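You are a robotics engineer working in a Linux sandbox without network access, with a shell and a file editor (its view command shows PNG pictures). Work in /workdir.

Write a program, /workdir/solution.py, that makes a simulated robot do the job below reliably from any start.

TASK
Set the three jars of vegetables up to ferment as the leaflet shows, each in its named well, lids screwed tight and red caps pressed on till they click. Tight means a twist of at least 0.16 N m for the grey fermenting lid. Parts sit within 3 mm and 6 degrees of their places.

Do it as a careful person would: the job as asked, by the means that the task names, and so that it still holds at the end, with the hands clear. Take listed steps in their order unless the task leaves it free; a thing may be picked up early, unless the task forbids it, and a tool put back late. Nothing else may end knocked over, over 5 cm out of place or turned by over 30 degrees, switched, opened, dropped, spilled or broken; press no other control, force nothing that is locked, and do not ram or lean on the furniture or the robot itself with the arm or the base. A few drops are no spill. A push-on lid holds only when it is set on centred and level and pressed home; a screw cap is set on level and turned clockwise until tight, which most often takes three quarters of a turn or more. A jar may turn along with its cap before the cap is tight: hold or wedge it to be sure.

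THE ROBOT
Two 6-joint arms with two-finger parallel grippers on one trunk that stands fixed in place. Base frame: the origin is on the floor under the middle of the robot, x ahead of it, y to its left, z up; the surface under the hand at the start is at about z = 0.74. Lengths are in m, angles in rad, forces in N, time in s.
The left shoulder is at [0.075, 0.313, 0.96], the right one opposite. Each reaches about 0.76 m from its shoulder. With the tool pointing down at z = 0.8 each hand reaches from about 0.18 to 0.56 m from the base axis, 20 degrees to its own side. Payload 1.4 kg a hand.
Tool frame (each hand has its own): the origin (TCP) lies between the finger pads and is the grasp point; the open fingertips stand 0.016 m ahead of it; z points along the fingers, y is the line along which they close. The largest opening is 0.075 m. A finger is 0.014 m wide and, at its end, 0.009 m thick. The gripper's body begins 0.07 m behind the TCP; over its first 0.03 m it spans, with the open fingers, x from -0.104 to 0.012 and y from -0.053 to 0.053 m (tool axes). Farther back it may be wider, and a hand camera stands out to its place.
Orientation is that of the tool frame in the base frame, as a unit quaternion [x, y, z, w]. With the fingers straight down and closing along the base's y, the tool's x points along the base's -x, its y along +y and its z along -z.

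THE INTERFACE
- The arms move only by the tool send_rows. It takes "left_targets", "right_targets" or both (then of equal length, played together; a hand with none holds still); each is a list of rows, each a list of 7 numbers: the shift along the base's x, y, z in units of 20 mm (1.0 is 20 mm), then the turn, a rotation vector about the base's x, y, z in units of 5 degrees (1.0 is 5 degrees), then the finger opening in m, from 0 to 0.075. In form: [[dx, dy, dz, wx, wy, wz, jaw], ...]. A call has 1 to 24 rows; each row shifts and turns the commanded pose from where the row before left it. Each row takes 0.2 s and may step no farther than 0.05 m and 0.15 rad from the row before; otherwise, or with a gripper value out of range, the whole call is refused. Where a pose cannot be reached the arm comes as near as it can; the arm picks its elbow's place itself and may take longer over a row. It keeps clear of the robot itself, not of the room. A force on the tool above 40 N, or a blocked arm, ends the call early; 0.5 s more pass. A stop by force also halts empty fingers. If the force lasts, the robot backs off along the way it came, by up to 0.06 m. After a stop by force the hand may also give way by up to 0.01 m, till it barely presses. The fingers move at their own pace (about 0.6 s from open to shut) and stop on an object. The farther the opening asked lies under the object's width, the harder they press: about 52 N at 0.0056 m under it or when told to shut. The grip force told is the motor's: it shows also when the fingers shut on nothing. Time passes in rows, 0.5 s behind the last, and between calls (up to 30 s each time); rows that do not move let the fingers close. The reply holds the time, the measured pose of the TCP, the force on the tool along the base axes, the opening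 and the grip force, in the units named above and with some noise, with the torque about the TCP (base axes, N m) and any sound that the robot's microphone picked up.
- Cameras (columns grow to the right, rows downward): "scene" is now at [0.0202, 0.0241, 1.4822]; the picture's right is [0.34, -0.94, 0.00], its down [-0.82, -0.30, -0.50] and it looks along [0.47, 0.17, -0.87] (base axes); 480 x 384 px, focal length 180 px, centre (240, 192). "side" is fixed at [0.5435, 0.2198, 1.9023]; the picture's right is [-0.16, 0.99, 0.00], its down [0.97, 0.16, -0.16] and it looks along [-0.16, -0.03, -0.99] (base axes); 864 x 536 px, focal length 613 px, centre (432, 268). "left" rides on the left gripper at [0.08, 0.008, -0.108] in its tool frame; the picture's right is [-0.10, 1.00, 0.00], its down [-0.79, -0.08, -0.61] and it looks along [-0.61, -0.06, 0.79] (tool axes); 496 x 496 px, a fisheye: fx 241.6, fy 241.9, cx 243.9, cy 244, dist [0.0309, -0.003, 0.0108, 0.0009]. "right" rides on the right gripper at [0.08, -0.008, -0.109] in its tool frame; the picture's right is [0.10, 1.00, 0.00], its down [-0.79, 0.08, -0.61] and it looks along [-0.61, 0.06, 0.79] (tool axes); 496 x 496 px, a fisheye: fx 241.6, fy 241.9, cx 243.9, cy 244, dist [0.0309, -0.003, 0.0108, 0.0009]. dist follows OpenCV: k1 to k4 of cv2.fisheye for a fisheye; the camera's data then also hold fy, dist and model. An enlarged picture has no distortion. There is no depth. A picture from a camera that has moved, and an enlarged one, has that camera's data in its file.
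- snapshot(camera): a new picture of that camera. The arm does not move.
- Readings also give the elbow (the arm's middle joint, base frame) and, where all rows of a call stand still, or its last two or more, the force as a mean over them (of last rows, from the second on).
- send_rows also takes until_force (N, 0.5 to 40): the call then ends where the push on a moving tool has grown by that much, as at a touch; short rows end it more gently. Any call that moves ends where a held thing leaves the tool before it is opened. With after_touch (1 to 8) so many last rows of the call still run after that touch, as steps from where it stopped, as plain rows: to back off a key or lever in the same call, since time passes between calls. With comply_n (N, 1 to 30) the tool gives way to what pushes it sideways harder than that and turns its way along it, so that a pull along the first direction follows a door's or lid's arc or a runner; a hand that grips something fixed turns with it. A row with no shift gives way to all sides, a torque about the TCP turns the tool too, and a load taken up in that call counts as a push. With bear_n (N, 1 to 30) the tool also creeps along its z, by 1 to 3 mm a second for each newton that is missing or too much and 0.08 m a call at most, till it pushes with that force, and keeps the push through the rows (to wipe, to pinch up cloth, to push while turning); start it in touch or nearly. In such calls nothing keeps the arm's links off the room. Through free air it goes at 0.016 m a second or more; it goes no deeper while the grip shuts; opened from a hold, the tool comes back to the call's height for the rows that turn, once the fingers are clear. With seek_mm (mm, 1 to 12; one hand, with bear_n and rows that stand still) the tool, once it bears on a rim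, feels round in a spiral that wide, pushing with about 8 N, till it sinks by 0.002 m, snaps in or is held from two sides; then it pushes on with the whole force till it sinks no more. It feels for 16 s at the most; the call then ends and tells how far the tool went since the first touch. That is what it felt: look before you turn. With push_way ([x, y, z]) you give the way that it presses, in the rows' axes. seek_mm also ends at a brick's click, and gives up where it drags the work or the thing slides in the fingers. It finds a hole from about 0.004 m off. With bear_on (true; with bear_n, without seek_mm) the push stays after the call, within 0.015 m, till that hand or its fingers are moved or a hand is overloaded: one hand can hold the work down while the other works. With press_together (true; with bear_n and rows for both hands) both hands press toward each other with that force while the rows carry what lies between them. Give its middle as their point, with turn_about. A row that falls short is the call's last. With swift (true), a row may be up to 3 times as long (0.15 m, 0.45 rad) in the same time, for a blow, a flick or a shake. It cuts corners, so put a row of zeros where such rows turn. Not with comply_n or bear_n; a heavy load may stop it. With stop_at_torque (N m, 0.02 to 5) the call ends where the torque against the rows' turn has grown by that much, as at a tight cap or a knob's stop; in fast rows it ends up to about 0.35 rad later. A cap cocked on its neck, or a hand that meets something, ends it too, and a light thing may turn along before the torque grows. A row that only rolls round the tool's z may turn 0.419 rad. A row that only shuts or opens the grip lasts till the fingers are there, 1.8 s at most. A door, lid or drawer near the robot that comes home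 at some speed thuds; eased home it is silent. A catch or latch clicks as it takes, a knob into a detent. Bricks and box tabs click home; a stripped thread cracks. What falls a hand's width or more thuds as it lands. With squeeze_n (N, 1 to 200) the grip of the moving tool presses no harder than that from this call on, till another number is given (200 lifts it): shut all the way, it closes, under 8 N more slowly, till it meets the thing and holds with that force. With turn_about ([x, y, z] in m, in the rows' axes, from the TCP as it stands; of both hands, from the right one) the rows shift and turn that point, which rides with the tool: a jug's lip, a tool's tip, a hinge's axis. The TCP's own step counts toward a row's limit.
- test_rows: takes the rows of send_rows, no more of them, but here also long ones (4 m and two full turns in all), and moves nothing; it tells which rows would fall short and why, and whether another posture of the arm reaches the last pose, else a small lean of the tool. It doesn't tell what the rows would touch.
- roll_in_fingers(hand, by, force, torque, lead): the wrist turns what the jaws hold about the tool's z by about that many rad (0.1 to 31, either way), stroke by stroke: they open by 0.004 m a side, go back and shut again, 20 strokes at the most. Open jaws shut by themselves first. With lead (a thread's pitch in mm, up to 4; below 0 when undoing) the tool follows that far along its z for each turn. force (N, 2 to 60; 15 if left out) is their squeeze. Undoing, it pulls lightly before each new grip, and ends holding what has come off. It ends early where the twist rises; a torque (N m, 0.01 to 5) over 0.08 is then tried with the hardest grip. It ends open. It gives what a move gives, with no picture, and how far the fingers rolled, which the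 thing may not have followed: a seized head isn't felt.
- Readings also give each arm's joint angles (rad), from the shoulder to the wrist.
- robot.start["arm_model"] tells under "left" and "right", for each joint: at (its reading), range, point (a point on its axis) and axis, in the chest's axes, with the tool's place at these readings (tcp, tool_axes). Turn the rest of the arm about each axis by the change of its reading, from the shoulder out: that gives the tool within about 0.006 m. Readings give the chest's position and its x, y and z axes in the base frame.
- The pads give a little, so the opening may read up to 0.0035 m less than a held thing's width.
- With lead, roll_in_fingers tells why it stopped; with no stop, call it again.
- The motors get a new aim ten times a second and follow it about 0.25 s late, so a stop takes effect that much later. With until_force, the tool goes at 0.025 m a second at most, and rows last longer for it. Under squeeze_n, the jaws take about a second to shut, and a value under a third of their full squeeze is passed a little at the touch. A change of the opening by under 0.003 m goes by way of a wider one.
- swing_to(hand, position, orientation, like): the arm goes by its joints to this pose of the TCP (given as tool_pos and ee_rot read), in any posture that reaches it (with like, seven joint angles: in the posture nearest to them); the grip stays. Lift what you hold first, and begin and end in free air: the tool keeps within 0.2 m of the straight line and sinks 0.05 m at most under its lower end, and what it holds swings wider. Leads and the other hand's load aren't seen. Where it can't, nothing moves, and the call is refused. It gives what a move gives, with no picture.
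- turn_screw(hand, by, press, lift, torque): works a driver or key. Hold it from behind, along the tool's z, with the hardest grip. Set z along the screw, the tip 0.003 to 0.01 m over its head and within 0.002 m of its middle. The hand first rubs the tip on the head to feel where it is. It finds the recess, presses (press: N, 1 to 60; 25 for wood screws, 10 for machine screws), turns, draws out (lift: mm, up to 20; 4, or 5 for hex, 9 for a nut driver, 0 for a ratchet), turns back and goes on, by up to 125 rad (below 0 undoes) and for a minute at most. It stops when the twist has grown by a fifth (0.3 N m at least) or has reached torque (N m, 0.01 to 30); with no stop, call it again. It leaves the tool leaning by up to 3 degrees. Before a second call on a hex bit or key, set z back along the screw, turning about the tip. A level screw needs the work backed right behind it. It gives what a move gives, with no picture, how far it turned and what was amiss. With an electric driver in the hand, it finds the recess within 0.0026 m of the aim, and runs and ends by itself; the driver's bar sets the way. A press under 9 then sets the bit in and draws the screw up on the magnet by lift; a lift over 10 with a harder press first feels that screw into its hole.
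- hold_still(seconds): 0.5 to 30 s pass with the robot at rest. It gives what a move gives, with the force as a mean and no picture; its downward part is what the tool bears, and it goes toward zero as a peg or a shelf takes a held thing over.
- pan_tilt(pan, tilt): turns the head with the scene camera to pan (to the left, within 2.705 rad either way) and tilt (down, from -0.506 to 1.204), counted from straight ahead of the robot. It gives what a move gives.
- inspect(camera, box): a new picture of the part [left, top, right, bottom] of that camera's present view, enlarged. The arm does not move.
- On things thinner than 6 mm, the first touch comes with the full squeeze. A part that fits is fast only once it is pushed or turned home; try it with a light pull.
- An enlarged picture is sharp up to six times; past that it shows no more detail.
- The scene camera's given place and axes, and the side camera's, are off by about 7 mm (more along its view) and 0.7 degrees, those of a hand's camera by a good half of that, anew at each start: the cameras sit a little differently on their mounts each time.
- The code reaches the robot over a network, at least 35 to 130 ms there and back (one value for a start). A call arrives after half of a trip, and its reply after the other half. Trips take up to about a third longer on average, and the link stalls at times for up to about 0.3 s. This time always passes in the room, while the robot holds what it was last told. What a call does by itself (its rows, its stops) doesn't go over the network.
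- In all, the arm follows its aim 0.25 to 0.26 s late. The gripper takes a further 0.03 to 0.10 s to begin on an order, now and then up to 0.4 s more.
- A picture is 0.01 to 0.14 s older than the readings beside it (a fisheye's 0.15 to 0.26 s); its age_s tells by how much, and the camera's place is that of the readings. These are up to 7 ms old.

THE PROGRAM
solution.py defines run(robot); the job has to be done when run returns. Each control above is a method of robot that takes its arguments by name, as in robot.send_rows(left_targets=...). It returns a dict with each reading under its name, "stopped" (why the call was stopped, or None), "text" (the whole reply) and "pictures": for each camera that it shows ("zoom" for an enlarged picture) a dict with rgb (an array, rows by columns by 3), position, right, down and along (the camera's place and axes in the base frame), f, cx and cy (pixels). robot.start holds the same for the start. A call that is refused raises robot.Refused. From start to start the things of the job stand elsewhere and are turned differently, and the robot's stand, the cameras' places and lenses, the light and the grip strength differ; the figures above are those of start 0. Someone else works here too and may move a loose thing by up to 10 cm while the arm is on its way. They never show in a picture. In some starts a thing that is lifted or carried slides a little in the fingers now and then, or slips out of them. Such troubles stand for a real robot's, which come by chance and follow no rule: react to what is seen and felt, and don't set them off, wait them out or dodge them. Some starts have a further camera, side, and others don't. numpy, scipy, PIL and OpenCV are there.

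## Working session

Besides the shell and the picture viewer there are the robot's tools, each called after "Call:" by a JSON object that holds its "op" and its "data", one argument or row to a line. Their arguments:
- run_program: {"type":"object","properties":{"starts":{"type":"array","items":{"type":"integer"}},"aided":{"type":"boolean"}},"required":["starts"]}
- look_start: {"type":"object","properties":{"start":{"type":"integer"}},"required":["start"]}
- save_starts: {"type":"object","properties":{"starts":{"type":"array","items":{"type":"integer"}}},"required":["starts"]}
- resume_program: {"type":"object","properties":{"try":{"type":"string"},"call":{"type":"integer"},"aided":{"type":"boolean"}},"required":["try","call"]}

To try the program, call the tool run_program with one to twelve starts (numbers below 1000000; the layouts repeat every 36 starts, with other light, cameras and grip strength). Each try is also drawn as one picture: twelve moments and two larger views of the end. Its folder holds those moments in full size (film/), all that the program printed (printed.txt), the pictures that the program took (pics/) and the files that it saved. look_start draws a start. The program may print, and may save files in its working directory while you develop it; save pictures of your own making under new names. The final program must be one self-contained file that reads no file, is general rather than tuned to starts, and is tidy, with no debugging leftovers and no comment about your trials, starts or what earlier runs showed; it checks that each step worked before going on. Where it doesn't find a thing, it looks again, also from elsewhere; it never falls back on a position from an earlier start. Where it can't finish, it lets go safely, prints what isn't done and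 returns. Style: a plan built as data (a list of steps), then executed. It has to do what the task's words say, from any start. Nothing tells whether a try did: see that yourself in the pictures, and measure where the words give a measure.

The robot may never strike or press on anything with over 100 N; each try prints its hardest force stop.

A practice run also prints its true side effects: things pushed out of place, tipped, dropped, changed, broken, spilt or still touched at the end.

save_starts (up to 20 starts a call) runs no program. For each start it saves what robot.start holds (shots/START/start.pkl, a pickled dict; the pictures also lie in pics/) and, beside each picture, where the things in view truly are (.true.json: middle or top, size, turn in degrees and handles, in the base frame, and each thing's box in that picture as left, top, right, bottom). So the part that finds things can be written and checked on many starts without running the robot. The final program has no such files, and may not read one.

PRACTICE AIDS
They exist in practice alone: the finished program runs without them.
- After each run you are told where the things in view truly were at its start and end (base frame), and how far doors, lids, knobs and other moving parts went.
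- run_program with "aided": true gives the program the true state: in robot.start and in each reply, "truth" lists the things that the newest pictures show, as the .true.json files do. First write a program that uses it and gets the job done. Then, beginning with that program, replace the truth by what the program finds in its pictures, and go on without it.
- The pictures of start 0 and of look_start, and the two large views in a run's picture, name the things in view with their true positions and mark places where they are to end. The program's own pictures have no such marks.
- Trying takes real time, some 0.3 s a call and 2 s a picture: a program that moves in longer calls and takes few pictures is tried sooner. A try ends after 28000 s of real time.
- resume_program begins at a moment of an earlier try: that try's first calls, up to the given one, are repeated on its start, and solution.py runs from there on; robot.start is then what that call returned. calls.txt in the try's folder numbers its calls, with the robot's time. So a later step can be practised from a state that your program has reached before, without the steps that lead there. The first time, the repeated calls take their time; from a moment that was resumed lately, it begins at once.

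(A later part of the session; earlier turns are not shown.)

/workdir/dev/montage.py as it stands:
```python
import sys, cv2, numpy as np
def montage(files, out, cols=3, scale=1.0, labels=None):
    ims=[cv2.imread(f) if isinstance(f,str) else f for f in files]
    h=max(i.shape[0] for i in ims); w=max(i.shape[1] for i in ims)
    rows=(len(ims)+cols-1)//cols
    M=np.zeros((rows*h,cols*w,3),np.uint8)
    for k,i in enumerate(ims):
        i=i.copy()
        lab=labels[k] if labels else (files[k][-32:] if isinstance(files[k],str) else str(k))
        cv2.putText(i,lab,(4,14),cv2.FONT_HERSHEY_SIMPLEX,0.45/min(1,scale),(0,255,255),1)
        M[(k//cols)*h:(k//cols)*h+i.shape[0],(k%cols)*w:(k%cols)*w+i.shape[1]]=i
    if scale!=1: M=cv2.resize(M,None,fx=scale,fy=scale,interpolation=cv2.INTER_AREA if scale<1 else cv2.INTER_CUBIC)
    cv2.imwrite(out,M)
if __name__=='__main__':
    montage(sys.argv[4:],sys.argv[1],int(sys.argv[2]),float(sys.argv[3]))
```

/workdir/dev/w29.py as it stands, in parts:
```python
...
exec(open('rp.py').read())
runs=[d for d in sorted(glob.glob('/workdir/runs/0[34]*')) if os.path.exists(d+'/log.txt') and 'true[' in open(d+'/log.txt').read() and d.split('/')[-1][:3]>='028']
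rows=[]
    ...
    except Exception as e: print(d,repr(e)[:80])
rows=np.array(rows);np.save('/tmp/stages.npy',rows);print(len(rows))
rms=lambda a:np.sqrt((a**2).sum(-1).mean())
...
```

```bash
cd /workdir/dev && wc -l src/*.py && cat src/70_job.py
```

```text
   164 src/00_geometry.py
   207 src/10_shapes.py
   148 src/20_view.py
   173 src/30_belief.py
   577 src/40_sight.py
   168 src/50_arm.py
   471 src/60_planner.py
   651 src/70_job.py
  2559 total
# ---------------------------------------------------------------------------- the job

@dataclass
class Step:
    """One entry of the plan: a method of the Worker, and for "fit" the part and its jar."""
    action: str
    kind: str = ""
    vegetable: str = ""
    tries: int = 0
    done: bool = False

    def __str__(self):
        return f"{self.kind} for the {self.vegetable}" if self.kind else self.action.replace("_", " ")


def make_plan():
    """The leaflet's steps in its order, each for the three jars."""
    def fit(*kinds):
        return [Step("fit", kind, vegetable) for kind in kinds for vegetable in VEGETABLES]

    return [Step("look_round"), Step("make_room"), *fit("jar", "weight", "lid"),
            Step("make_room"), *fit("airlock", "float", "cap"), Step("look_round")]


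def fills_grip(arm):
    return abs(arm.opening - arm.part.width + 0.001) < 0.004


def is_tight(twists):
    return any(sum(twist > share * TIGHT_TWIST for twist in twists) >= count for share, count in ((1.6, 1), (1.0, 2), (0.87, 4)))


def seat_on(thing, base):
    """Where a thing's foot is in the frame of its base."""
    return (inverse(base.frame) @ thing.frame)[:3, 3]


def is_inside(thing, base):
    """Whether a part has passed the mouth of its base."""
    foot = seat_on(thing, base)
    return norm(foot[:2]) < 0.006 and foot[2] < PARTS[thing.kind].mouth - 0.0045


def distrust_measures(thing):
    """Of a part that is in its place, believes no more than that it is there."""
    thing.put(thing.parent, pose(PARTS[thing.kind].seat * UP), thing.play, thing.play)
    thing.home = True


def in_grip(arm, height):
    """A point of the held part's axis, in the tool's frame."""
    return carry(inverse(arm.frame) @ arm.held.frame, height * UP)


def tilt_of(arm):
    """How the hand leans when the part that it holds is upright."""
    axis = (inverse(arm.frame) @ arm.held.frame)[:3, 2]
    return np.array([np.arctan2(-axis[0], -axis[2])])


def release_height(arm):
    """How low the held part's foot is to go on its base; round a float, the fingertips must stay over the rim."""
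    if arm.held.kind != "float":
        return arm.part.release
    tips = carry(inverse(arm.held.frame) @ arm.frame, np.array([[0.007, 0, 0.016], [-0.007, 0, 0.016]]))
    return np.clip(arm.part.mouth + 0.004 - tips[:, 2].min(), arm.part.release, arm.part.mouth - 0.008)


def middle_way(base, well):
    """A base's frame, shifted halfway to the axis of its well, so that a loose part is near both axes."""
    return pose(np.clip((well.frame - base.frame)[:3, 3] / 2, -MM, MM) * [1, 1, 0]) @ base.frame


def holding_for(arm, base, grasp):
    """A function that gives the tool pose which has the held part's foot so high on base()."""
    def tool(height):
        seat = inverse(arm.frame) @ arm.held.frame
        mismatch = (grasp @ seat)[:2, :2]
        twirl = np.arctan2(mismatch[1, 0] - mismatch[0, 1], np.trace(mismatch))
        return base() @ pose(height * UP) @ spin(twirl) @ inverse(seat)
    return tool


class Worker:
    """Carries out the steps of the plan, checking each by sight and by feel."""

    MOST_TRIES = 8

    def __init__(self, robot):
        self.robot, belief = robot, Belief()
        self.arms = {side: Arm(robot, belief, side) for side in ARM_FOOT}
        self.sight = Sight(robot, belief, self.arms)
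        self.planner = Planner(self.sight)
        self.trouble, self.last_aim, self.last_base = None, None, None
        self.fumbles, self.combings, self.excused, self.combed_for = 0, 0, set(), set()

    # ---- getting about

    @staticmethod
    def park_joints(arm):
        way = np.sign(ARM_FOOT[arm.side][1])
        return solve_joints(arm.side, pose([0.1, 0.62 * way, 1.02], pointing(1.45 * way, 0.25)))

    def park(self, arm):
        if not arm.parked:
            goal = self.park_joints(arm)
            arm.travel([goal] if self.sight.table is None else self.planner.route(arm, goal, np.inf))
            arm.parked = True

    def go_over(self, arm, aim, thing=None):
        """Takes a hand to the pose aim(), pausing higher up for a look while its place is vague."""
        for other in self.arms.values():
            if other is not arm:
                self.park(other)
        self.last_aim = arm.side, aim()
        for height in (0.1, 0.05):
            if thing and arm.doubt(arm.joints_for(aim()), thing) > 0.006:
                inward = unit((ARM_FOOT[arm.side] - aim()[:3, 3]) * [1, 1, 0])
                stops = arm.joints_for(pose(height * UP + np.arange(0, 0.2, 0.02)[:, None] * inward) @ aim())
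                stops = stops[joint_room(stops) > 0.05]
                if len(stops):
                    gaps = self.planner.gaps(arm, stops, WIDE_OPEN, self.planner.obstacles())
                    arm.travel(self.planner.route(arm, stops[gaps.clip(None, 0.015).argmax()]))
                    self.sight.glance(arm.side)
        arm.travel(self.planner.route(arm, arm.joints_for(aim())))

    # ---- looking

    def lost(self):
        return {thing for thing in self.sight.things if thing.kind in PARTS and not thing.known}

    def look_at(self, point, arms):
        """Looks the table over round a point, with the handiest of these hands."""
        arm, tool = self.planner.viewpoint(point, arms)
        if arm:
            arm.jaw = WIDE_OPEN
            self.go_over(arm, lambda: tool)
            self.sight.comb(arm.side, point)

    def take_bearings(self, arm):
        """Has a hand that is new to the work look down on a crowded spot, to learn how the arm truly stands."""
        if arm.side not in self.sight.aimed:
            spots = np.array([thing.middle for thing, _ in self.sight.placed() if thing.kind not in ("rack", "leaflet")])
            crowds = (norm(spots[:, None] - spots, axis=2) < 0.15).sum(1)
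            away = norm((spots - ARM_FOOT[arm.side])[:, :2], axis=1)
            self.look_at(spots[(crowds - 60 * (away - 0.5).clip(0)).argmax()], [arm])

    def look_round(self, step=None):
        """Looks the table over with the head's camera and, for what that does not show, with the hands'."""
        for arm in self.arms.values():
            self.park(arm)
        if self.sight.table is None or not self.sight.one("well").known:
            self.robot.pan_tilt(pan=0.25 + 0.1 * np.sin(2.0 * step.tries - 2.0) if step else 0.25, tilt=0.9)
            self.robot.hold_still(seconds=0.5)
        self.sight.survey()
        if self.lost() - self.combed_for:
            self.combed_for, self.combings = self.lost(), self.combings + 1
            last_seen = max((thing.last_seen for thing in self.lost()), key=norm)
            middles = self.sight.cells(2, 5).mean(1) if self.combings % 2 else self.sight.cells(3, 4).mean(1)
            for middle in sorted(middles, key=lambda middle: norm(middle - last_seen)):
                if self.lost():
                    self.look_at(middle, self.arms.values())
            self.combed_for = self.lost()

    def check_loose(self, arm, thing):
        """Makes sure from where the hand hovers that a thing and its neighbours are there, and measures it closely."""
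        before = thing.middle
        look, verdicts = self.sight.glance(arm.side)
        said = self.sight.peer(arm.side, [thing])[thing], verdicts.get(thing)
        missed = said[0] is False or said == (None, False)
        if (missed or thing.strayed or thing.match < 0.7 or lean(thing.frame) > 1) and self.sight.rests_otherwise(arm.side, thing):
            raise Moved(f"the {thing.kind} does not rest as it seemed to")
        if missed:
            mirage = thing.shape, thing.frame
            self.sight.lose(thing)
            self.sight.search([look], [thing.kind], before, fallen=True)
            self.sight.mirages += [mirage] * (not thing.known)
            raise (Moved if thing.known else Trouble)(f"the {thing.kind} is not where it was")
        gone = {other for other, there in verdicts.items() if there is False and other.is_loose()} - self.excused - {thing}
        if gone:
            self.excused |= gone
            raise Trouble(f"one {gone.pop().kind} is not where it was")
        if norm(thing.middle - before) > 0.012:
            raise Moved(f"the {thing.kind} has shifted")

    def check_base(self, arm, base):
        """Makes sure that what the held part goes onto is there, and measures both closely."""
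        verdicts = self.sight.glance(arm.side)[1]
        closely = self.sight.peer(arm.side, [base, arm.held])
        if closely[base] is False and not verdicts.get(self.sight.one("stand") if base.kind == "well" else base):
            if base.kind == "airlock":
                self.sight.lose(base)
            raise Trouble(f"the {base.kind} is not where it was")
        if closely[arm.held] is False and not verdicts.get(arm.held) or not fills_grip(arm):
            raise (Moved if self.find_load(arm) else Trouble)(f"the {arm.held.kind} has slid in the fingers")
        if not closely[arm.held] or arm.held.match < 0.7:
            self.find_load(arm)

    def find_load(self, arm):
        """Looks how a part hangs in the fingers when it may have slid there; tells whether it was seen.

        One that no longer fills the grip has most likely slid to its very top.
        """
        thing = arm.held
        if not fills_grip(arm):
            arm.part = replace(arm.part, width=arm.opening + 0.001)
            if lean(thing.frame) < 1:
                pinched = carry(inverse(thing.frame) @ arm.frame, GRASP_POINT)[2]
                thing.rest = thing.rest @ pose((pinched - thing.shape.height + 0.003) * UP)
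        self.sight.follow_slide(self.sight.hand_look(arm.side), thing)
        return self.sight.peer(arm.side, [thing])[thing]

    def lift(self, arm):
        """Lifts the held part clear; tells whether it still fills the grip as it did."""
        arm.rise(0.025)
        steady = fills_grip(arm)
        if not steady:
            self.find_load(arm)
        return steady

    def check_seat(self, arm, thing, base, strict):
        """Looks whether a part that was let go sits in its place."""
        part = PARTS[thing.kind]
        seen = self.sight.peer(arm.side, [thing], [base])[thing]
        for height in (part.seat, part.mouth - 0.012, part.mouth):
            if not seen:
                thing.put(base, pose(height * UP), spreads(2, 3, 3), spreads(2, 3, 4))
                seen = self.sight.glance(arm.side)[1].get(thing)
        if not seen:
            self.leave_on(thing, base, part.seat)
        if seen is False and thing.kind in ("airlock", "float", "cap"):
            self.sight.lose(thing)
            raise Trouble(f"the {thing.kind} is not on the {base.kind}")
        seat = inverse(base.frame) @ thing.frame
        aside, over = norm(carry(seat, thing.shape.height / 2 * UP)[:2]), seat[2, 3] - part.seat
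        amiss = over > 0.008 or strict and (over > 0.0025 or lean(seat) > 4.5 * DEG or aside > part.aside)
        thing.home = not amiss or thing.kind == "float" and seat[2, 3] < part.release
        if amiss:
            raise Moved(f"the {thing.kind} sits {aside / MM:.1f} mm aside, {over / MM:.1f} mm high and leans {lean(seat) / DEG:.0f} degrees")
        thing.play = spreads(*part.play)
        if over < -0.002:
            distrust_measures(thing)

    # ---- taking and leaving

    def reach_for(self, move):
        """Brings the hand to its grasp on a thing, looking on the way."""
        arm, thing, part = move.arm, move.thing, move.part
        opening = part.opening if thing.is_loose() else min(part.width + part.wider + 0.004, WIDE_OPEN)

        def grasp(height=0.0):
            return part.backed(thing.frame @ move.grasp, height)

        self.take_bearings(arm)
        arm.jaw = opening
        self.go_over(arm, lambda: grasp(part.hover), thing)
        if thing.is_loose():
            self.check_loose(arm, thing)
        else:
            self.sight.glance(arm.side)
        if part.short > 0:
            move.grasp = self.planner.deepened(move)
        arm.settle(grasp(part.hover), GRASP_POINT, 3 * MM)
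        arm.glide(grasp(0.002))
        if self.sight.peer(arm.side, [thing])[thing] is False and thing.is_loose() and lean(thing.frame) < 1:
            self.sight.lose(thing)
            raise Trouble(f"the {thing.kind} is not at the fingertips")
        arm.settle(grasp(), GRASP_POINT, 1.3 * MM)

    def pick(self, move):
        self.reach_for(move)
        self.take_up(move.arm, move.thing, move.part)
        self.fumbles = 0

    def drag(self, move):
        """Presses lightly on a thing, draws it along the table and looks where it has got to."""
        arm, thing = move.arm, move.thing
        self.reach_for(move)
        way = pose((move.place - thing.frame)[:3, 3])
        path = arm.paced(arm.line_to(way @ arm.frame), 0.006)
        arm.bear(DRAG_PRESS, arm.joints)
        arm.drive(path, False, DRAG_PRESS)
        arm.bear(0.0, path[-1])
        self.sight.lay(thing, way @ thing.frame, 10)
        thing.strayed = True
        arm.rise(move.part.hover)
        with contextlib.suppress(Moved):
            self.check_loose(arm, thing)

    def relocate(self, move):
        """Brings a thing to another place on the table."""
        if move.part.drags:
            self.drag(move)
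        elif move.part.low:
            self.put_down(self.hand_over(move))
        elif move.place is None:
            self.pick(move)
            self.put_down(move.arm)
        else:
            self.pick(move)
            self.set_on_table(move.arm, move.place)

    @staticmethod
    def take_up(arm, thing, part):
        """Shuts the fingers on a thing, which squares it up between the pads."""
        arm.part = part
        arm.grip(0.0)
        if not fills_grip(arm):
            raise Hindered(f"the fingers shut to {arm.opening:.4f} m on the {thing.kind}")
        seat = inverse(arm.frame) @ thing.frame
        axis = seat[:3, 2]
        square = turn(unit(np.cross(axis, axis * [1, 0, 1])) * np.arcsin(abs(axis[1]))) @ seat[:3, :3]
        point = carry(seat, part.grasp * UP) * [1, 0, 1]
        thing.put(arm, pose(point, square) @ pose(-part.grasp * UP),
                  np.array([1.0 * MM, 0.4 * MM, 1.0 * MM, 0.6 * DEG, 0.6 * DEG, 0.6 * DEG]),
                  np.array([5 * MM, 0.3 * MM, 5 * MM, 0.5 * DEG, 8 * DEG, 0.5 * DEG]), point)
        arm.held = thing

    @staticmethod
    def let_go(arm, wider):
        arm.held = None
        arm.grip(min(arm.part.width + wider, WIDE_OPEN))

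    def leave_on(self, thing, base, height):
        """Takes a part to rest on its base, which may have shifted under it."""
        if base.kind == "jar":
            self.sight.belief.loosen(base.part, spreads(1.2 if thing.kind == "lid" else 0.4, 0, 0))
        thing.put(base, pose(height * UP), spreads(*PARTS[thing.kind].play), spreads(2, 4, 3))
< truncated lines 338-347 >
...ide(raised(seated(0.0), 0.004))
        arm.settle(raised(seated(0.0), 0.004), in_grip(arm, 0), 3 * MM)
        for _ in range(3):
            over = (thing.frame - place)[2, 3]
            if over > 0.0005 and arm.felt()[0][2] < 6:
                arm.shift(-(over + 0.001) * UP, in_grip(arm, 0), free=False)
        self.sight.lay(thing, pose((thing.frame - place)[:3, 3] * [1, 1, 0]) @ place, 2)
        self.let_go(arm, 0.02)
        arm.rise(arm.part.hover)
        if self.sight.peer(arm.side, [thing])[thing] is False:
            self.sight.lose(thing)
            raise Trouble(f"the {thing.kind} does not stay where it was set")

    def put_down(self, arm):
        """Sets what a hand holds on the handiest free spot, upright if that can be done and it was taken squarely."""
        thing, tilt = arm.held, tilt_of(arm)
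        leans = (90,) if any(arm.part.askew) else (0, *thing.shape.falls)
        thing.strayed = True
        spots = self.planner.free_spots(thing, arm, arm, self.planner.obstacles(), np.fmod(tilt[0], np.pi / 2))

        def cost(place):
            spot = place[:3, 3]
            risk = 5 * lean(place) + 8 * max(0.12 - self.sight.inside_table(spot), 0) + norm((spot - thing.middle)[:2])
            return risk + self.planner.grasps(arm, thing, place, arm.part, tilt)[0][0]

        self.set_on_table(arm, min((pose(spot) @ stance for spot in spots for stance in stances(thing.shape, leans, 8)), key=cost))

    def hand_over(self, move):
        """Picks a fallen part up by its foot and lets the other hand take it by its top; gives that hand."""
        giver, thing, part = move.arm, move.thing, PARTS[move.thing.kind]
        taker = next(arm for arm in self.arms.values() if arm is not giver)
        self.take_bearings(taker)
        self.pick(move)
        giver.rise(0.04)
        frame, grasp = self.planner.meeting(giver, taker)
        giver.travel(self.planner.route(giver, giver.joints_for(frame @ inverse(thing.frame) @ giver.frame)))
        self.sight.peer(giver.side, [thing])

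        def reaching(distance):
            return thing.frame @ raised(grasp, distance)

        taker.jaw = part.opening
        taker.travel(self.planner.route(taker, taker.joints_for(reaching(STANDOFF))))
        self.sight.glance(taker.side)
        try:
            for distance in (part.hover, 0.003, 0.0):
                if not self.sight.peer(taker.side, [thing])[thing] and distance:
                    raise Trouble(f"the {thing.kind} is not to be seen in the other hand")
                taker.glide(reaching(distance))
                taker.settle(reaching(distance), GRASP_POINT, 1.5 * MM)
            self.take_up(taker, thing, part)
            self.let_go(giver, 0.02)
        finally:
            if not taker.held:
                taker.grip(part.opening)
            taker.glide(pose(STANDOFF * thing.frame[:3, 2]) @ taker.frame)
        return taker

    def make_room(self, step):
        """Moves the parts that the hands could not get at once the jars and what goes on them stand in the way."""
        for thing in self.sight.things:
            for _ in range(3):
                move = thing.is_loose() and self.planner.way_out(thing)
                if move:
                    self.relocate(move)
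                if not (move and move.part.drags):
                    break

    # ---- fitting

    def lower_in(self, arm, base, tool):
        """Lines the held part up over the mouth of its base and lowers it in, a little aside if it keeps catching."""
        thing, part, release = arm.held, arm.part, release_height(arm)
        over, inside = part.mouth + 0.004, max(part.mouth - 0.007, release)
        for aside in np.array([(0, 0, 0), (0, 0, 0), (2, 0, 0), (-2, 0, 0), (0, 2, 0), (0, -2, 0)]) * MM:
            aside = pose(carry(spin(tilt_and_heading(arm.frame)[1]), aside))
            arm.glide(aside @ tool(over))
            for _ in range(3):
                before = tool(over)
                self.sight.peer(arm.side, [base, thing])
                arm.settle(aside @ tool(over), in_grip(arm, 0), 1.1 * MM)
                if norm(carry(tool(over) - before, in_grip(arm, 0))) < 1.5 * MM:
                    break
            for _ in range(2):
                arm.shift(carry(aside @ tool(inside) - arm.frame, in_grip(arm, 0)), in_grip(arm, 0), free=False)
                if seat_on(thing, base)[2] < inside + 0.002:
                    return arm.glide(aside @ tool(release), 0.006, free=False)
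                if arm.felt()[0][2] > 6:
                    break
            self.sight.belief.loosen(base.part, spreads(0.6 * (base.kind == "jar"), 0, 0))
        if base.home:
            distrust_measures(base)
        raise Trouble(f"the {thing.kind} does not go onto the {base.kind}")

    def turning(self, arm, angle, level):
        """Joints that turn the held lid clockwise along its thread, by this angle or as far as they stay steady."""
        angles = np.arange(0, angle, TURN_STEP * np.sign(angle))
        axis = pose(arm.held.frame[:3, 3])
        path = arm.joints_for(raised(axis @ spin(-angles) @ inverse(axis) @ arm.frame, -THREAD_PITCH * angles / (2 * np.pi)))
        ease = self.planner.ease(arm, path, arm.held)
        return path[:1 + (ease[1:] > np.clip(ease[0], -0.35, level) - 0.04).cumprod().sum()]

    def screw_down(self, arm, jar):
        """Turns the lid stroke by stroke until it is tight, pressing the jar into its well so that it stays."""
        turned, twists = 0.0, []
        for _ in range(20):
            grasp, level = self.planner.stroke(arm, arm.held)
            arm.rest()
            path, row = self.turning(arm, 3.6, level), 0
            while row + 1 < len(path) and not is_tight(twists):
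                late = turned + row * TURN_STEP > 5 or max(twists, default=0) > TIGHT_TWIST / 2
                start, row = row, min(row + (5 if late else 10), len(path) - 1)
                arm.drive(path[start:row + 1], False, WEDGING_PRESS if late else 14.0)
                force, torque = arm.felt()
                if norm(force[:2]) > 13:
                    break
                twists.append(torque[2])
            arm.bear(0.0, path[row])
            turned += row * TURN_STEP
            if is_tight(twists):
                return
            if turned > 6 * np.pi:
                break
            self.regrip(arm, jar, grasp)
        raise Trouble("the lid does not get tight")

    def regrip(self, arm, jar, grasp):
        """Lets the lid go, turns the open hand back round it and takes it again."""
        lid, part = arm.held, arm.part
        axis = pose(lid.frame[:3, 3])
        self.leave_on(lid, jar, seat_on(lid, jar)[2])
        self.let_go(arm, WIDE_OPEN)
        away = spin(-np.arctan2(*(axis[:3, 3] - ARM_FOOT[arm.side])[1::-1]))
        tilts, headings = np.linspace(tilt_and_heading(away @ arm.frame), tilt_and_heading(away @ grasp), 12).T
        arm.travel(arm.joints_for(axis @ inverse(away) @ part.held_at(headings, tilts)))
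        self.sight.peer(arm.side, [lid])
        arm.settle(pose(lid.frame[:3, 3]) @ grasp, GRASP_POINT, 1.3 * MM)
        self.take_up(arm, lid, part)

    def drive_home(self, arm, base, tool):
        """Seats a part that has passed the mouth of its base: by screwing, by pressing or by centring it to drop."""
        thing, part, touching = arm.held, arm.part, arm.joints
        if thing.kind == "lid":
            arm.bear(part.press, touching)
            return self.screw_down(arm, base)
        if thing.kind == "cap":
            for force in (8.0, 14.0, 20.0, 26.0, 32.0):
                if not arm.clicked:
                    arm.bear(force, touching)
        elif part.press:
            for force in (part.press / 2, part.press):
                arm.bear(force, touching)
        if part.press:
            arm.rest()
        release = release_height(arm)
        self.sight.peer(arm.side, [base, thing])
        if not part.press:
            for _ in range(2):
                arm.settle(tool(release), in_grip(arm, thing.shape.height / 2), 0.8 * MM)
        if seat_on(thing, base)[2] > release + 0.004:
            raise Trouble(f"the {thing.kind} does not go home")

    def base_of(self, kind, vegetable):
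        onto = PARTS[kind].onto
        return self.sight.one("well", vegetable) if onto == "well" else self.sitting(onto, vegetable)

    def sitting(self, kind, vegetable):
        """The part of this kind that sits on a vegetable's stack, if there is one."""
        base = self.base_of(kind, vegetable)
        return next((thing for thing in self.sight.all(kind) if base and thing.parent is base), None)

    def fetch(self, step, base):
        """Takes the step's part in hand, by way of the table where no arm can do it all; gives that arm."""
        for _ in range(5):
            sitting = self.sitting(step.kind, step.vegetable)
            things = [sitting] if sitting else [thing for thing in self.sight.all(step.kind)
                                                if thing.is_loose() and thing.colour in (step.kind, step.vegetable)]
            if not things:
                if step.tries % 3 == 2:
                    self.combed_for, self.sight.mirages = set(), []
                raise Trouble(f"no {step.kind} is to be seen")
            move = self.planner.best_move(things, base)
            if not np.isfinite(move.cost):
                break
            if move.place is None and move.part is PARTS[step.kind]:
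                self.pick(move)
                return move.arm
            self.relocate(move)
        raise Trouble(f"no {step.kind} is within reach")

    def fit(self, step):
        """Puts one part in its place."""
        base = self.last_base = self.base_of(step.kind, step.vegetable)
        arm = self.busy_arm() or self.fetch(step, base)
        thing, part, arm.clicked = arm.held, arm.part, False

        def place():
            return middle_way(base, self.sight.one("well", step.vegetable)) if thing.kind == "float" else base.frame

        if is_inside(thing, base):
            tool = holding_for(arm, place, inverse(base.frame) @ arm.frame)
            if thing.kind == "lid":
                arm.drive(self.turning(arm, -0.9, 0.0), False, 14.0)
        else:
            if not self.lift(arm):
                raise Moved(f"the {thing.kind} has slid in the fingers")
            cost, grasps = self.planner.fittings(arm, thing, base, tilt_of(arm))
            if not np.isfinite(cost[0]):
                raise Trouble(f"the {thing.kind} cannot be fitted as it is held")
            tool = holding_for(arm, place, grasps[0])
            self.go_over(arm, lambda: tool(part.mouth + 0.025), base)
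            self.check_base(arm, base)
            self.lower_in(arm, base, tool)
        self.drive_home(arm, base, tool)
        self.leave_on(thing, base, part.seat)
        thing.home = thing.kind == "float"
        self.let_go(arm, part.wider)
        arm.rise(part.hover + 0.01)
        self.check_seat(arm, thing, base, strict=step.tries < self.MOST_TRIES / 2)
        if thing.kind == "cap" and not arm.clicked and step.tries < 3:
            thing.home = False
            raise Moved("the cap did not click")

    # ---- going through the plan

    def busy_arm(self):
        return next((arm for arm in self.arms.values() if arm.held), None)

    def free_hand(self, arm):
        """Finds out what a hand still holds, leaves a part that is in its place there, and draws the hand up."""
        thing, base = arm.held, self.last_base
        if thing:
            arm.grip(0.0)
            if arm.opening < 0.003:
                self.sight.lose(thing)
                self.last_aim = arm.held = None
            elif base and base.is_known() and base.kind == arm.part.onto and arm.part.press and is_inside(thing, base):
                arm.rest()
                self.leave_on(thing, base, seat_on(thing, base)[2])
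                arm.held = None
        if not arm.held and not arm.jaw and arm.opening > 0.003 and arm.part:
            arm.grip(min(arm.opening + arm.part.wider, WIDE_OPEN))
        arm.rise(0.045)

    def recover(self, tries):
        """After trouble: takes the hands out of the work and, if they are empty, looks everything over."""
        trouble, self.trouble = self.trouble, None
        for arm in self.arms.values():
            if not arm.parked:
                self.free_hand(arm)
        if isinstance(trouble, Hindered) and self.last_aim:
            self.planner.grudges.append(self.last_aim)
        self.fumbles += 1
        self.sight.unsettle(0.3 * np.clip(tries - 1, 0, 2))
        if not self.busy_arm() and self.sight.one("well").known:
            self.look_round()

    def is_done(self, step):
        if not step.kind:
            return step.done
        thing = self.sitting(step.kind, step.vegetable)
        return bool(thing and thing.home)

    def next_step(self, plan):
        """The first step that is still to do and can be done: all that comes before it on its jar is done."""
        given_up = set()
        for step in plan:
            if not self.is_done(step) and step.vegetable not in given_up:
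                if step.tries < self.MOST_TRIES:
                    return step
                if not self.sight.one("well").known:
                    break
                given_up |= {step.vegetable} - {""}
        return None

    def attempt(self, step):
        step.tries += 1
        try:
            if self.trouble:
                self.recover(step.tries - 1)
                step.tries -= 1
                return
            arm = self.busy_arm()
            if arm and (arm.part != PARTS.get(step.kind) or arm.held.colour not in (step.kind, step.vegetable) or self.fumbles > 1):
                self.put_down(arm)
            getattr(self, step.action)(step)
            step.done, self.planner.grudges = True, []
        except Exception as trouble:
            print(f"{step}: {trouble}")
            self.trouble = None if isinstance(trouble, Moved) else trouble

    def finish(self):
        """Sets down what is still held and takes the hands clear."""
        for arm in self.arms.values():
            for _ in range(3):
                try:
                    if self.trouble and not arm.parked:
                        self.free_hand(arm)
                    if arm.held:
                        self.put_down(arm)
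                    self.park(arm)
                    break
                except Exception as trouble:
                    print(f"clearing the {arm.side} hand: {trouble}")
                    self.trouble = trouble


def run(robot):
    plan, worker = make_plan(), Worker(robot)
    while step := worker.next_step(plan):
        worker.attempt(step)
    worker.finish()
    undone = [str(step) for step in plan if step.kind and not worker.is_done(step)]
    print("Not done: " + ", ".join(undone) if undone else "All three jars are set up.")
```

```bash
cd /workdir/dev && time CODE=code053.py python w30.py '053*' 2>&1 | tail -30
```

```text
weight after weight 34 true mean [-0.06  0.03] rms 0.86 | est-true mean [-0.04  0.02] rms 0.75
   side 1 30 in hand axes: true mean [-0.04  0.07] sd [0.6  0.51] est-true [-0.11  0.05] sd [0.57 0.46] tilt [13. 15. 19.] heading [-34. -16.  10.]
   side 0 4 in hand axes: true mean [-0.31 -0.06] sd [1.05 0.54] est-true [ 0.1  -0.12] sd [0.46 0.58] tilt [13. 15. 16.] heading [33. 43. 45.]
weight after lid 34 true mean [-0.15 -0.03] rms 1.06 | est-true mean [0.17 0.08] rms 0.94
   moved since [-0.09 -0.09] rms 1.13
weight after airlock 35 true mean [-0.2   0.03] rms 1.22 | est-true mean [0.24 0.  ] rms 1.16
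   moved since [-0.15 -0.06] rms 1.27
float after float 36 true mean [ 0.56 -0.33] rms 1.51 | est-true mean [-0.35  0.06] rms 0.73
   side 1 27 in hand axes: true mean [ 0.62 -0.07] sd [0.8  0.93] est-true [-0.42  0.02] sd [0.4  0.42] tilt [12. 14. 30.] heading [-34. -14.  17.]
   side 0 9 in hand axes: true mean [-0.22 -0.7 ] sd [1.07 1.33] est-true [-0.34  0.09] sd [0.58 0.38] tilt [19. 31. 41.] heading [40. 48. 55.]
float after cap 36 true mean [ 0.53 -0.42] rms 1.43 | est-true mean [-0.1   0.12] rms 0.58
   moved since [-0.03 -0.08] rms 0.67
jar offset percentiles [0.93 1.24 1.81 2.2  2.33 2.68]
real	0m3.705s
user	0m3.225s
sys	0m0.269s
```

```bash
cd /workdir/dev && cat rp.py; cat off.py; head -c 1500 e052.txt; sed -e "s/runs\/0\[34\]\*/runs\/053*/" -e "s#/tmp/stages.npy#/tmp/stages53.npy#" w29.py > w37.py; CODE=code053.py python w37.py
```

```text
"""offline: load sources + harness, replay a run from a checkpoint"""
import glob,os,json,pickle,types
os.environ.setdefault('OMP_NUM_THREADS','1')
for _f in [os.environ['CODE']] if 'CODE' in os.environ else sorted(glob.glob('/workdir/dev/src/*.py'))+['/workdir/dev/harness.py']: exec(compile(open(_f).read(),_f,'exec'))
from montage import montage
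WRITE_OV=False
class Refused(Exception): pass
class End(BaseException): pass
def rundir(r): return glob.glob(f'/workdir/runs/{r}')[0] if not r.startswith('/') else r
def replies(run):
    out={};f=open(rundir(run)+'/replies.pkl','rb')
    while True:
        try: n,name,k,d=pickle.load(f)
        except EOFError: return out
        out[n]=name,k,d
def picfiles(run,R=None):
    R=R or replies(run);fs=sorted((f for f in glob.glob(rundir(run)+'/pics/*.png') if '/000_' not in f),key=lambda f:int(f.split('/')[-1].split('_')[0]))
    ns=[n for n in R if R[n][0] in('snapshot','inspect')];assert len(fs)==len(ns),(len(fs),len(ns));return dict(zip(ns,fs))
class Replay:
    Refused=Refused
    def __init__(s,run,n=0,until=10**9): s.run=rundir(run);s.start=pickle.load(open(s.run+'/start.pkl','rb'));s.R=replies(run);s.n=n;s.until=until;s.files=picfiles(run,s.R)
    def reply(s,n):
        name,k,d=s.R[n];d=dict(d);d['pictures']={c:dict(p,rgb=cv2.imread(s.files[n])[:,:,::-1].copy()) for c,p in d['pictures'].items() if name in('snapshot','inspect')};return d
    def __getattr__(s,name):
        if name.startswith('__'): raise AttributeError(name)
        def f(**k):
            if s.n>=s.until or s.n+1 not in s.R: raise End('end')
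            if s.R[s.n+1][0]!=name: raise End(f'diverged at {s.n+1}: {name} vs {s.R[s.n+1][0]}')
            s.n+=1;return s.reply(s.n)
        return f
def checkpoints(run): return sorted(int(f[-8:-4]) for f in glob.glob(rundir(run)+'/ck_*.pkl'))
def restore(run,n,until=10**9):
    return undump(f'{rundir(run)}/ck_{n:04d}.pkl',Counter(Replay(run,n,until),n))
def replay(run,until,frm=None,quiet=False):
    """worker just before call until+1"""
    global LOG
    n=max(c for c in checkpoints(run) if c<=(until-1 if frm is None else frm));W,plan=restore(run,n,until);old=LOG
    if quiet: LOG=open(os.devnull,'w')
    try:
        while step:=W.next_step(plan): W.attempt(step)
    except End as e:
        if str(e)!='end': print(e)
    LOG=old;return W
_restore=restore
def restore(*a,**k):
    W,plan=_restore(*a,**k)
    for t in W.sight.things:
        t.shape=SHAPES[t.kind]
        if not hasattr(t,'strayed'): t.strayed=not t.known and bool(t.last_seen.any())
    W.sight.mirages=[m for m in W.sight.mirages if not isinstance(m[0],str)]
    return W,plan
"""offsets of parts from their base part and from the well's axis; input: lines 'start sx sy yaw | kind x y, ...' in mm"""
import sys,numpy as np
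rows=[l for l in open(sys.argv[1]) if l.strip()]
bad=0;J=[];R={}
for l in rows:
    head,rest=l.split('|'); s,sx,sy,yaw=map(float,head.split())
    parts=[(p.split()[0],np.array(list(map(float,p.split()[1:3])))) for p in rest.split(',')]
    out=[]
    for d in (-.5,0,.5):
        a=np.radians(yaw+d); wells=np.array([sx,sy])+np.outer([-100,0,100],[np.cos(a),np.sin(a)])
        out.append([(k,p-wells[np.linalg.norm(wells-p,axis=1).argmin()],np.linalg.norm(wells-p,axis=1).argmin()) for k,p in parts])
    o=out[1]; jars={w:v for k,v,w in o if k=='j'}; J+=list(jars.values())
    for k,v,w in o: R.setdefault(k,[]).append((v,v-jars[w],jars[w]))
    worst=[max(np.linalg.norm(v) for k,v,w in x) for x in out]
    print(int(s),'from base part max %.1f'%max(max(np.linalg.norm(v-jars[w]) for k,v,w in o),max(np.linalg.norm(v) for v in jars.values())),'| from well axis max',np.round(worst,1),' '.join('%s%d:%.1f'%(k,w,np.linalg.norm(v)) for k,v,w in o if np.linalg.norm(v)>2.7))
for k,r in R.items():
    r=np.array(r); print(k,'vs well mean',r[:,0].mean(0).round(2),'rms %.2f'%np.sqrt((r[:,0]**2).sum(1).mean()),'| vs jar mean',r[:,1].mean(0).round(2),'rms %.2f'%np.sqrt((r[:,1]**2).sum(1).mean()),'corr %.2f'%((r[:,1]*r[:,2]).sum(1).mean()))
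656 313 157 88|j 310 59,w 315 257,a 316 257,f 310 59,j 312 158,w 311 159,a 309 59,f 312 158,j 316 256,w 310 60,a 312 159,f 317 257,l 312 158,c 309 59,l 310 59
657 482 117 -89|j 480 218,w 481 15,a 481 119,f 479 217,j 481 119,w 478 218,a 480 217,f 480 120,j 482 16,w 480 120,a 482 16,f 481 16,l 480 218,c 480 217,l 481 119
658 315 60 -93|j 323 160,w 313 58,a 308 -42,f 309 -41,j 314 58,w 308 -43,a 314 58,f 322 158,j 308 -41,w 323 160,a 323 160,f 314 59,l 323 160,c 314 58,l 314 58
659 388 220 -95|j 396 319,w 396 318,a 377 120,f 398 318,j 387 222,w 386 223,a 396 319,f 387 221,j 377 120,w 377 120,a 387 222,f 379 120,l 377 120,c 396 319,l 396 319
660 397 183 -69|j 363 276,w 363 277,a 433 90,f 396 183,j 395 184,a 363 275,f 364 275,j 433 90,w 395 185,a 395 184,f 432 90,l 363 276,c 363 275,l 433 90,c 395 184
661 416 222 -90|j 415 322,w 414 323,a 415 322,f 414 323,j 416 223,w 417 125,a 418 124,f 418 125,j 417 124,w 416 223,a 415 223,f 416 224,l 415 322,c 415 322,l 416 223
662 377 150 -92|j 379 251,a 375 52,f 379 250,j 376 150,w 375 53,a 379 250,f 376 151,j 375 52,w 375 151,a 376 150,f 375 51,l 375 52,c 376 150,l 376 150,c 379 250
663 424 257 -92|j 428 359,w 421 259,a 422 155,f 423 259,j 422 259,w 427 360,a 422 259,f 422 154,j 421 155,w 420 156,a 427 359,f 427 358,l 422 259,c 422 259,l 421 155
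664 434 221 -90|j 433 321,w 433 121,a 433 121,f 435 321,j 433 220,w 432 321,a 432 220,f 434 218,j 433 121,a 433 321,f 433 121,l 433 321,c 433 121,l 433 220,c 433 321
665 396 301 -83|j 384 399,w 409 236
jar true mean [-0.62  0.38] rms 1.69 est-true mean [ 0.52 -0.24] rms 1.05 moved rms 0.00 turned [0. 0.]
weight true mean [-0.31  0.27] rms 1.53 est-true mean [-0.02  0.05] rms 0.81 moved rms 0.85 turned [0.  1.5]
lid true mean [-0.42  0.52] rms 1.89 est-true mean [-0.44  0.  ] rms 1.09 moved rms 1.63 turned [29.  52.5]
airlock true mean [-0.44  0.49] rms 1.93 est-true mean [0.07 0.06] rms 0.85 moved rms 0.40 turned [0. 1.]
float true mean [-0.44  0.48] rms 1.93 est-true mean [0.08 0.07] rms 0.86 moved rms 0.04 turned [0. 0.]
cap true mean [-0.47  0.48] rms 1.94 est-true mean [0.13 0.06] rms 0.86 moved rms 0.17 turned [0. 0.]
```

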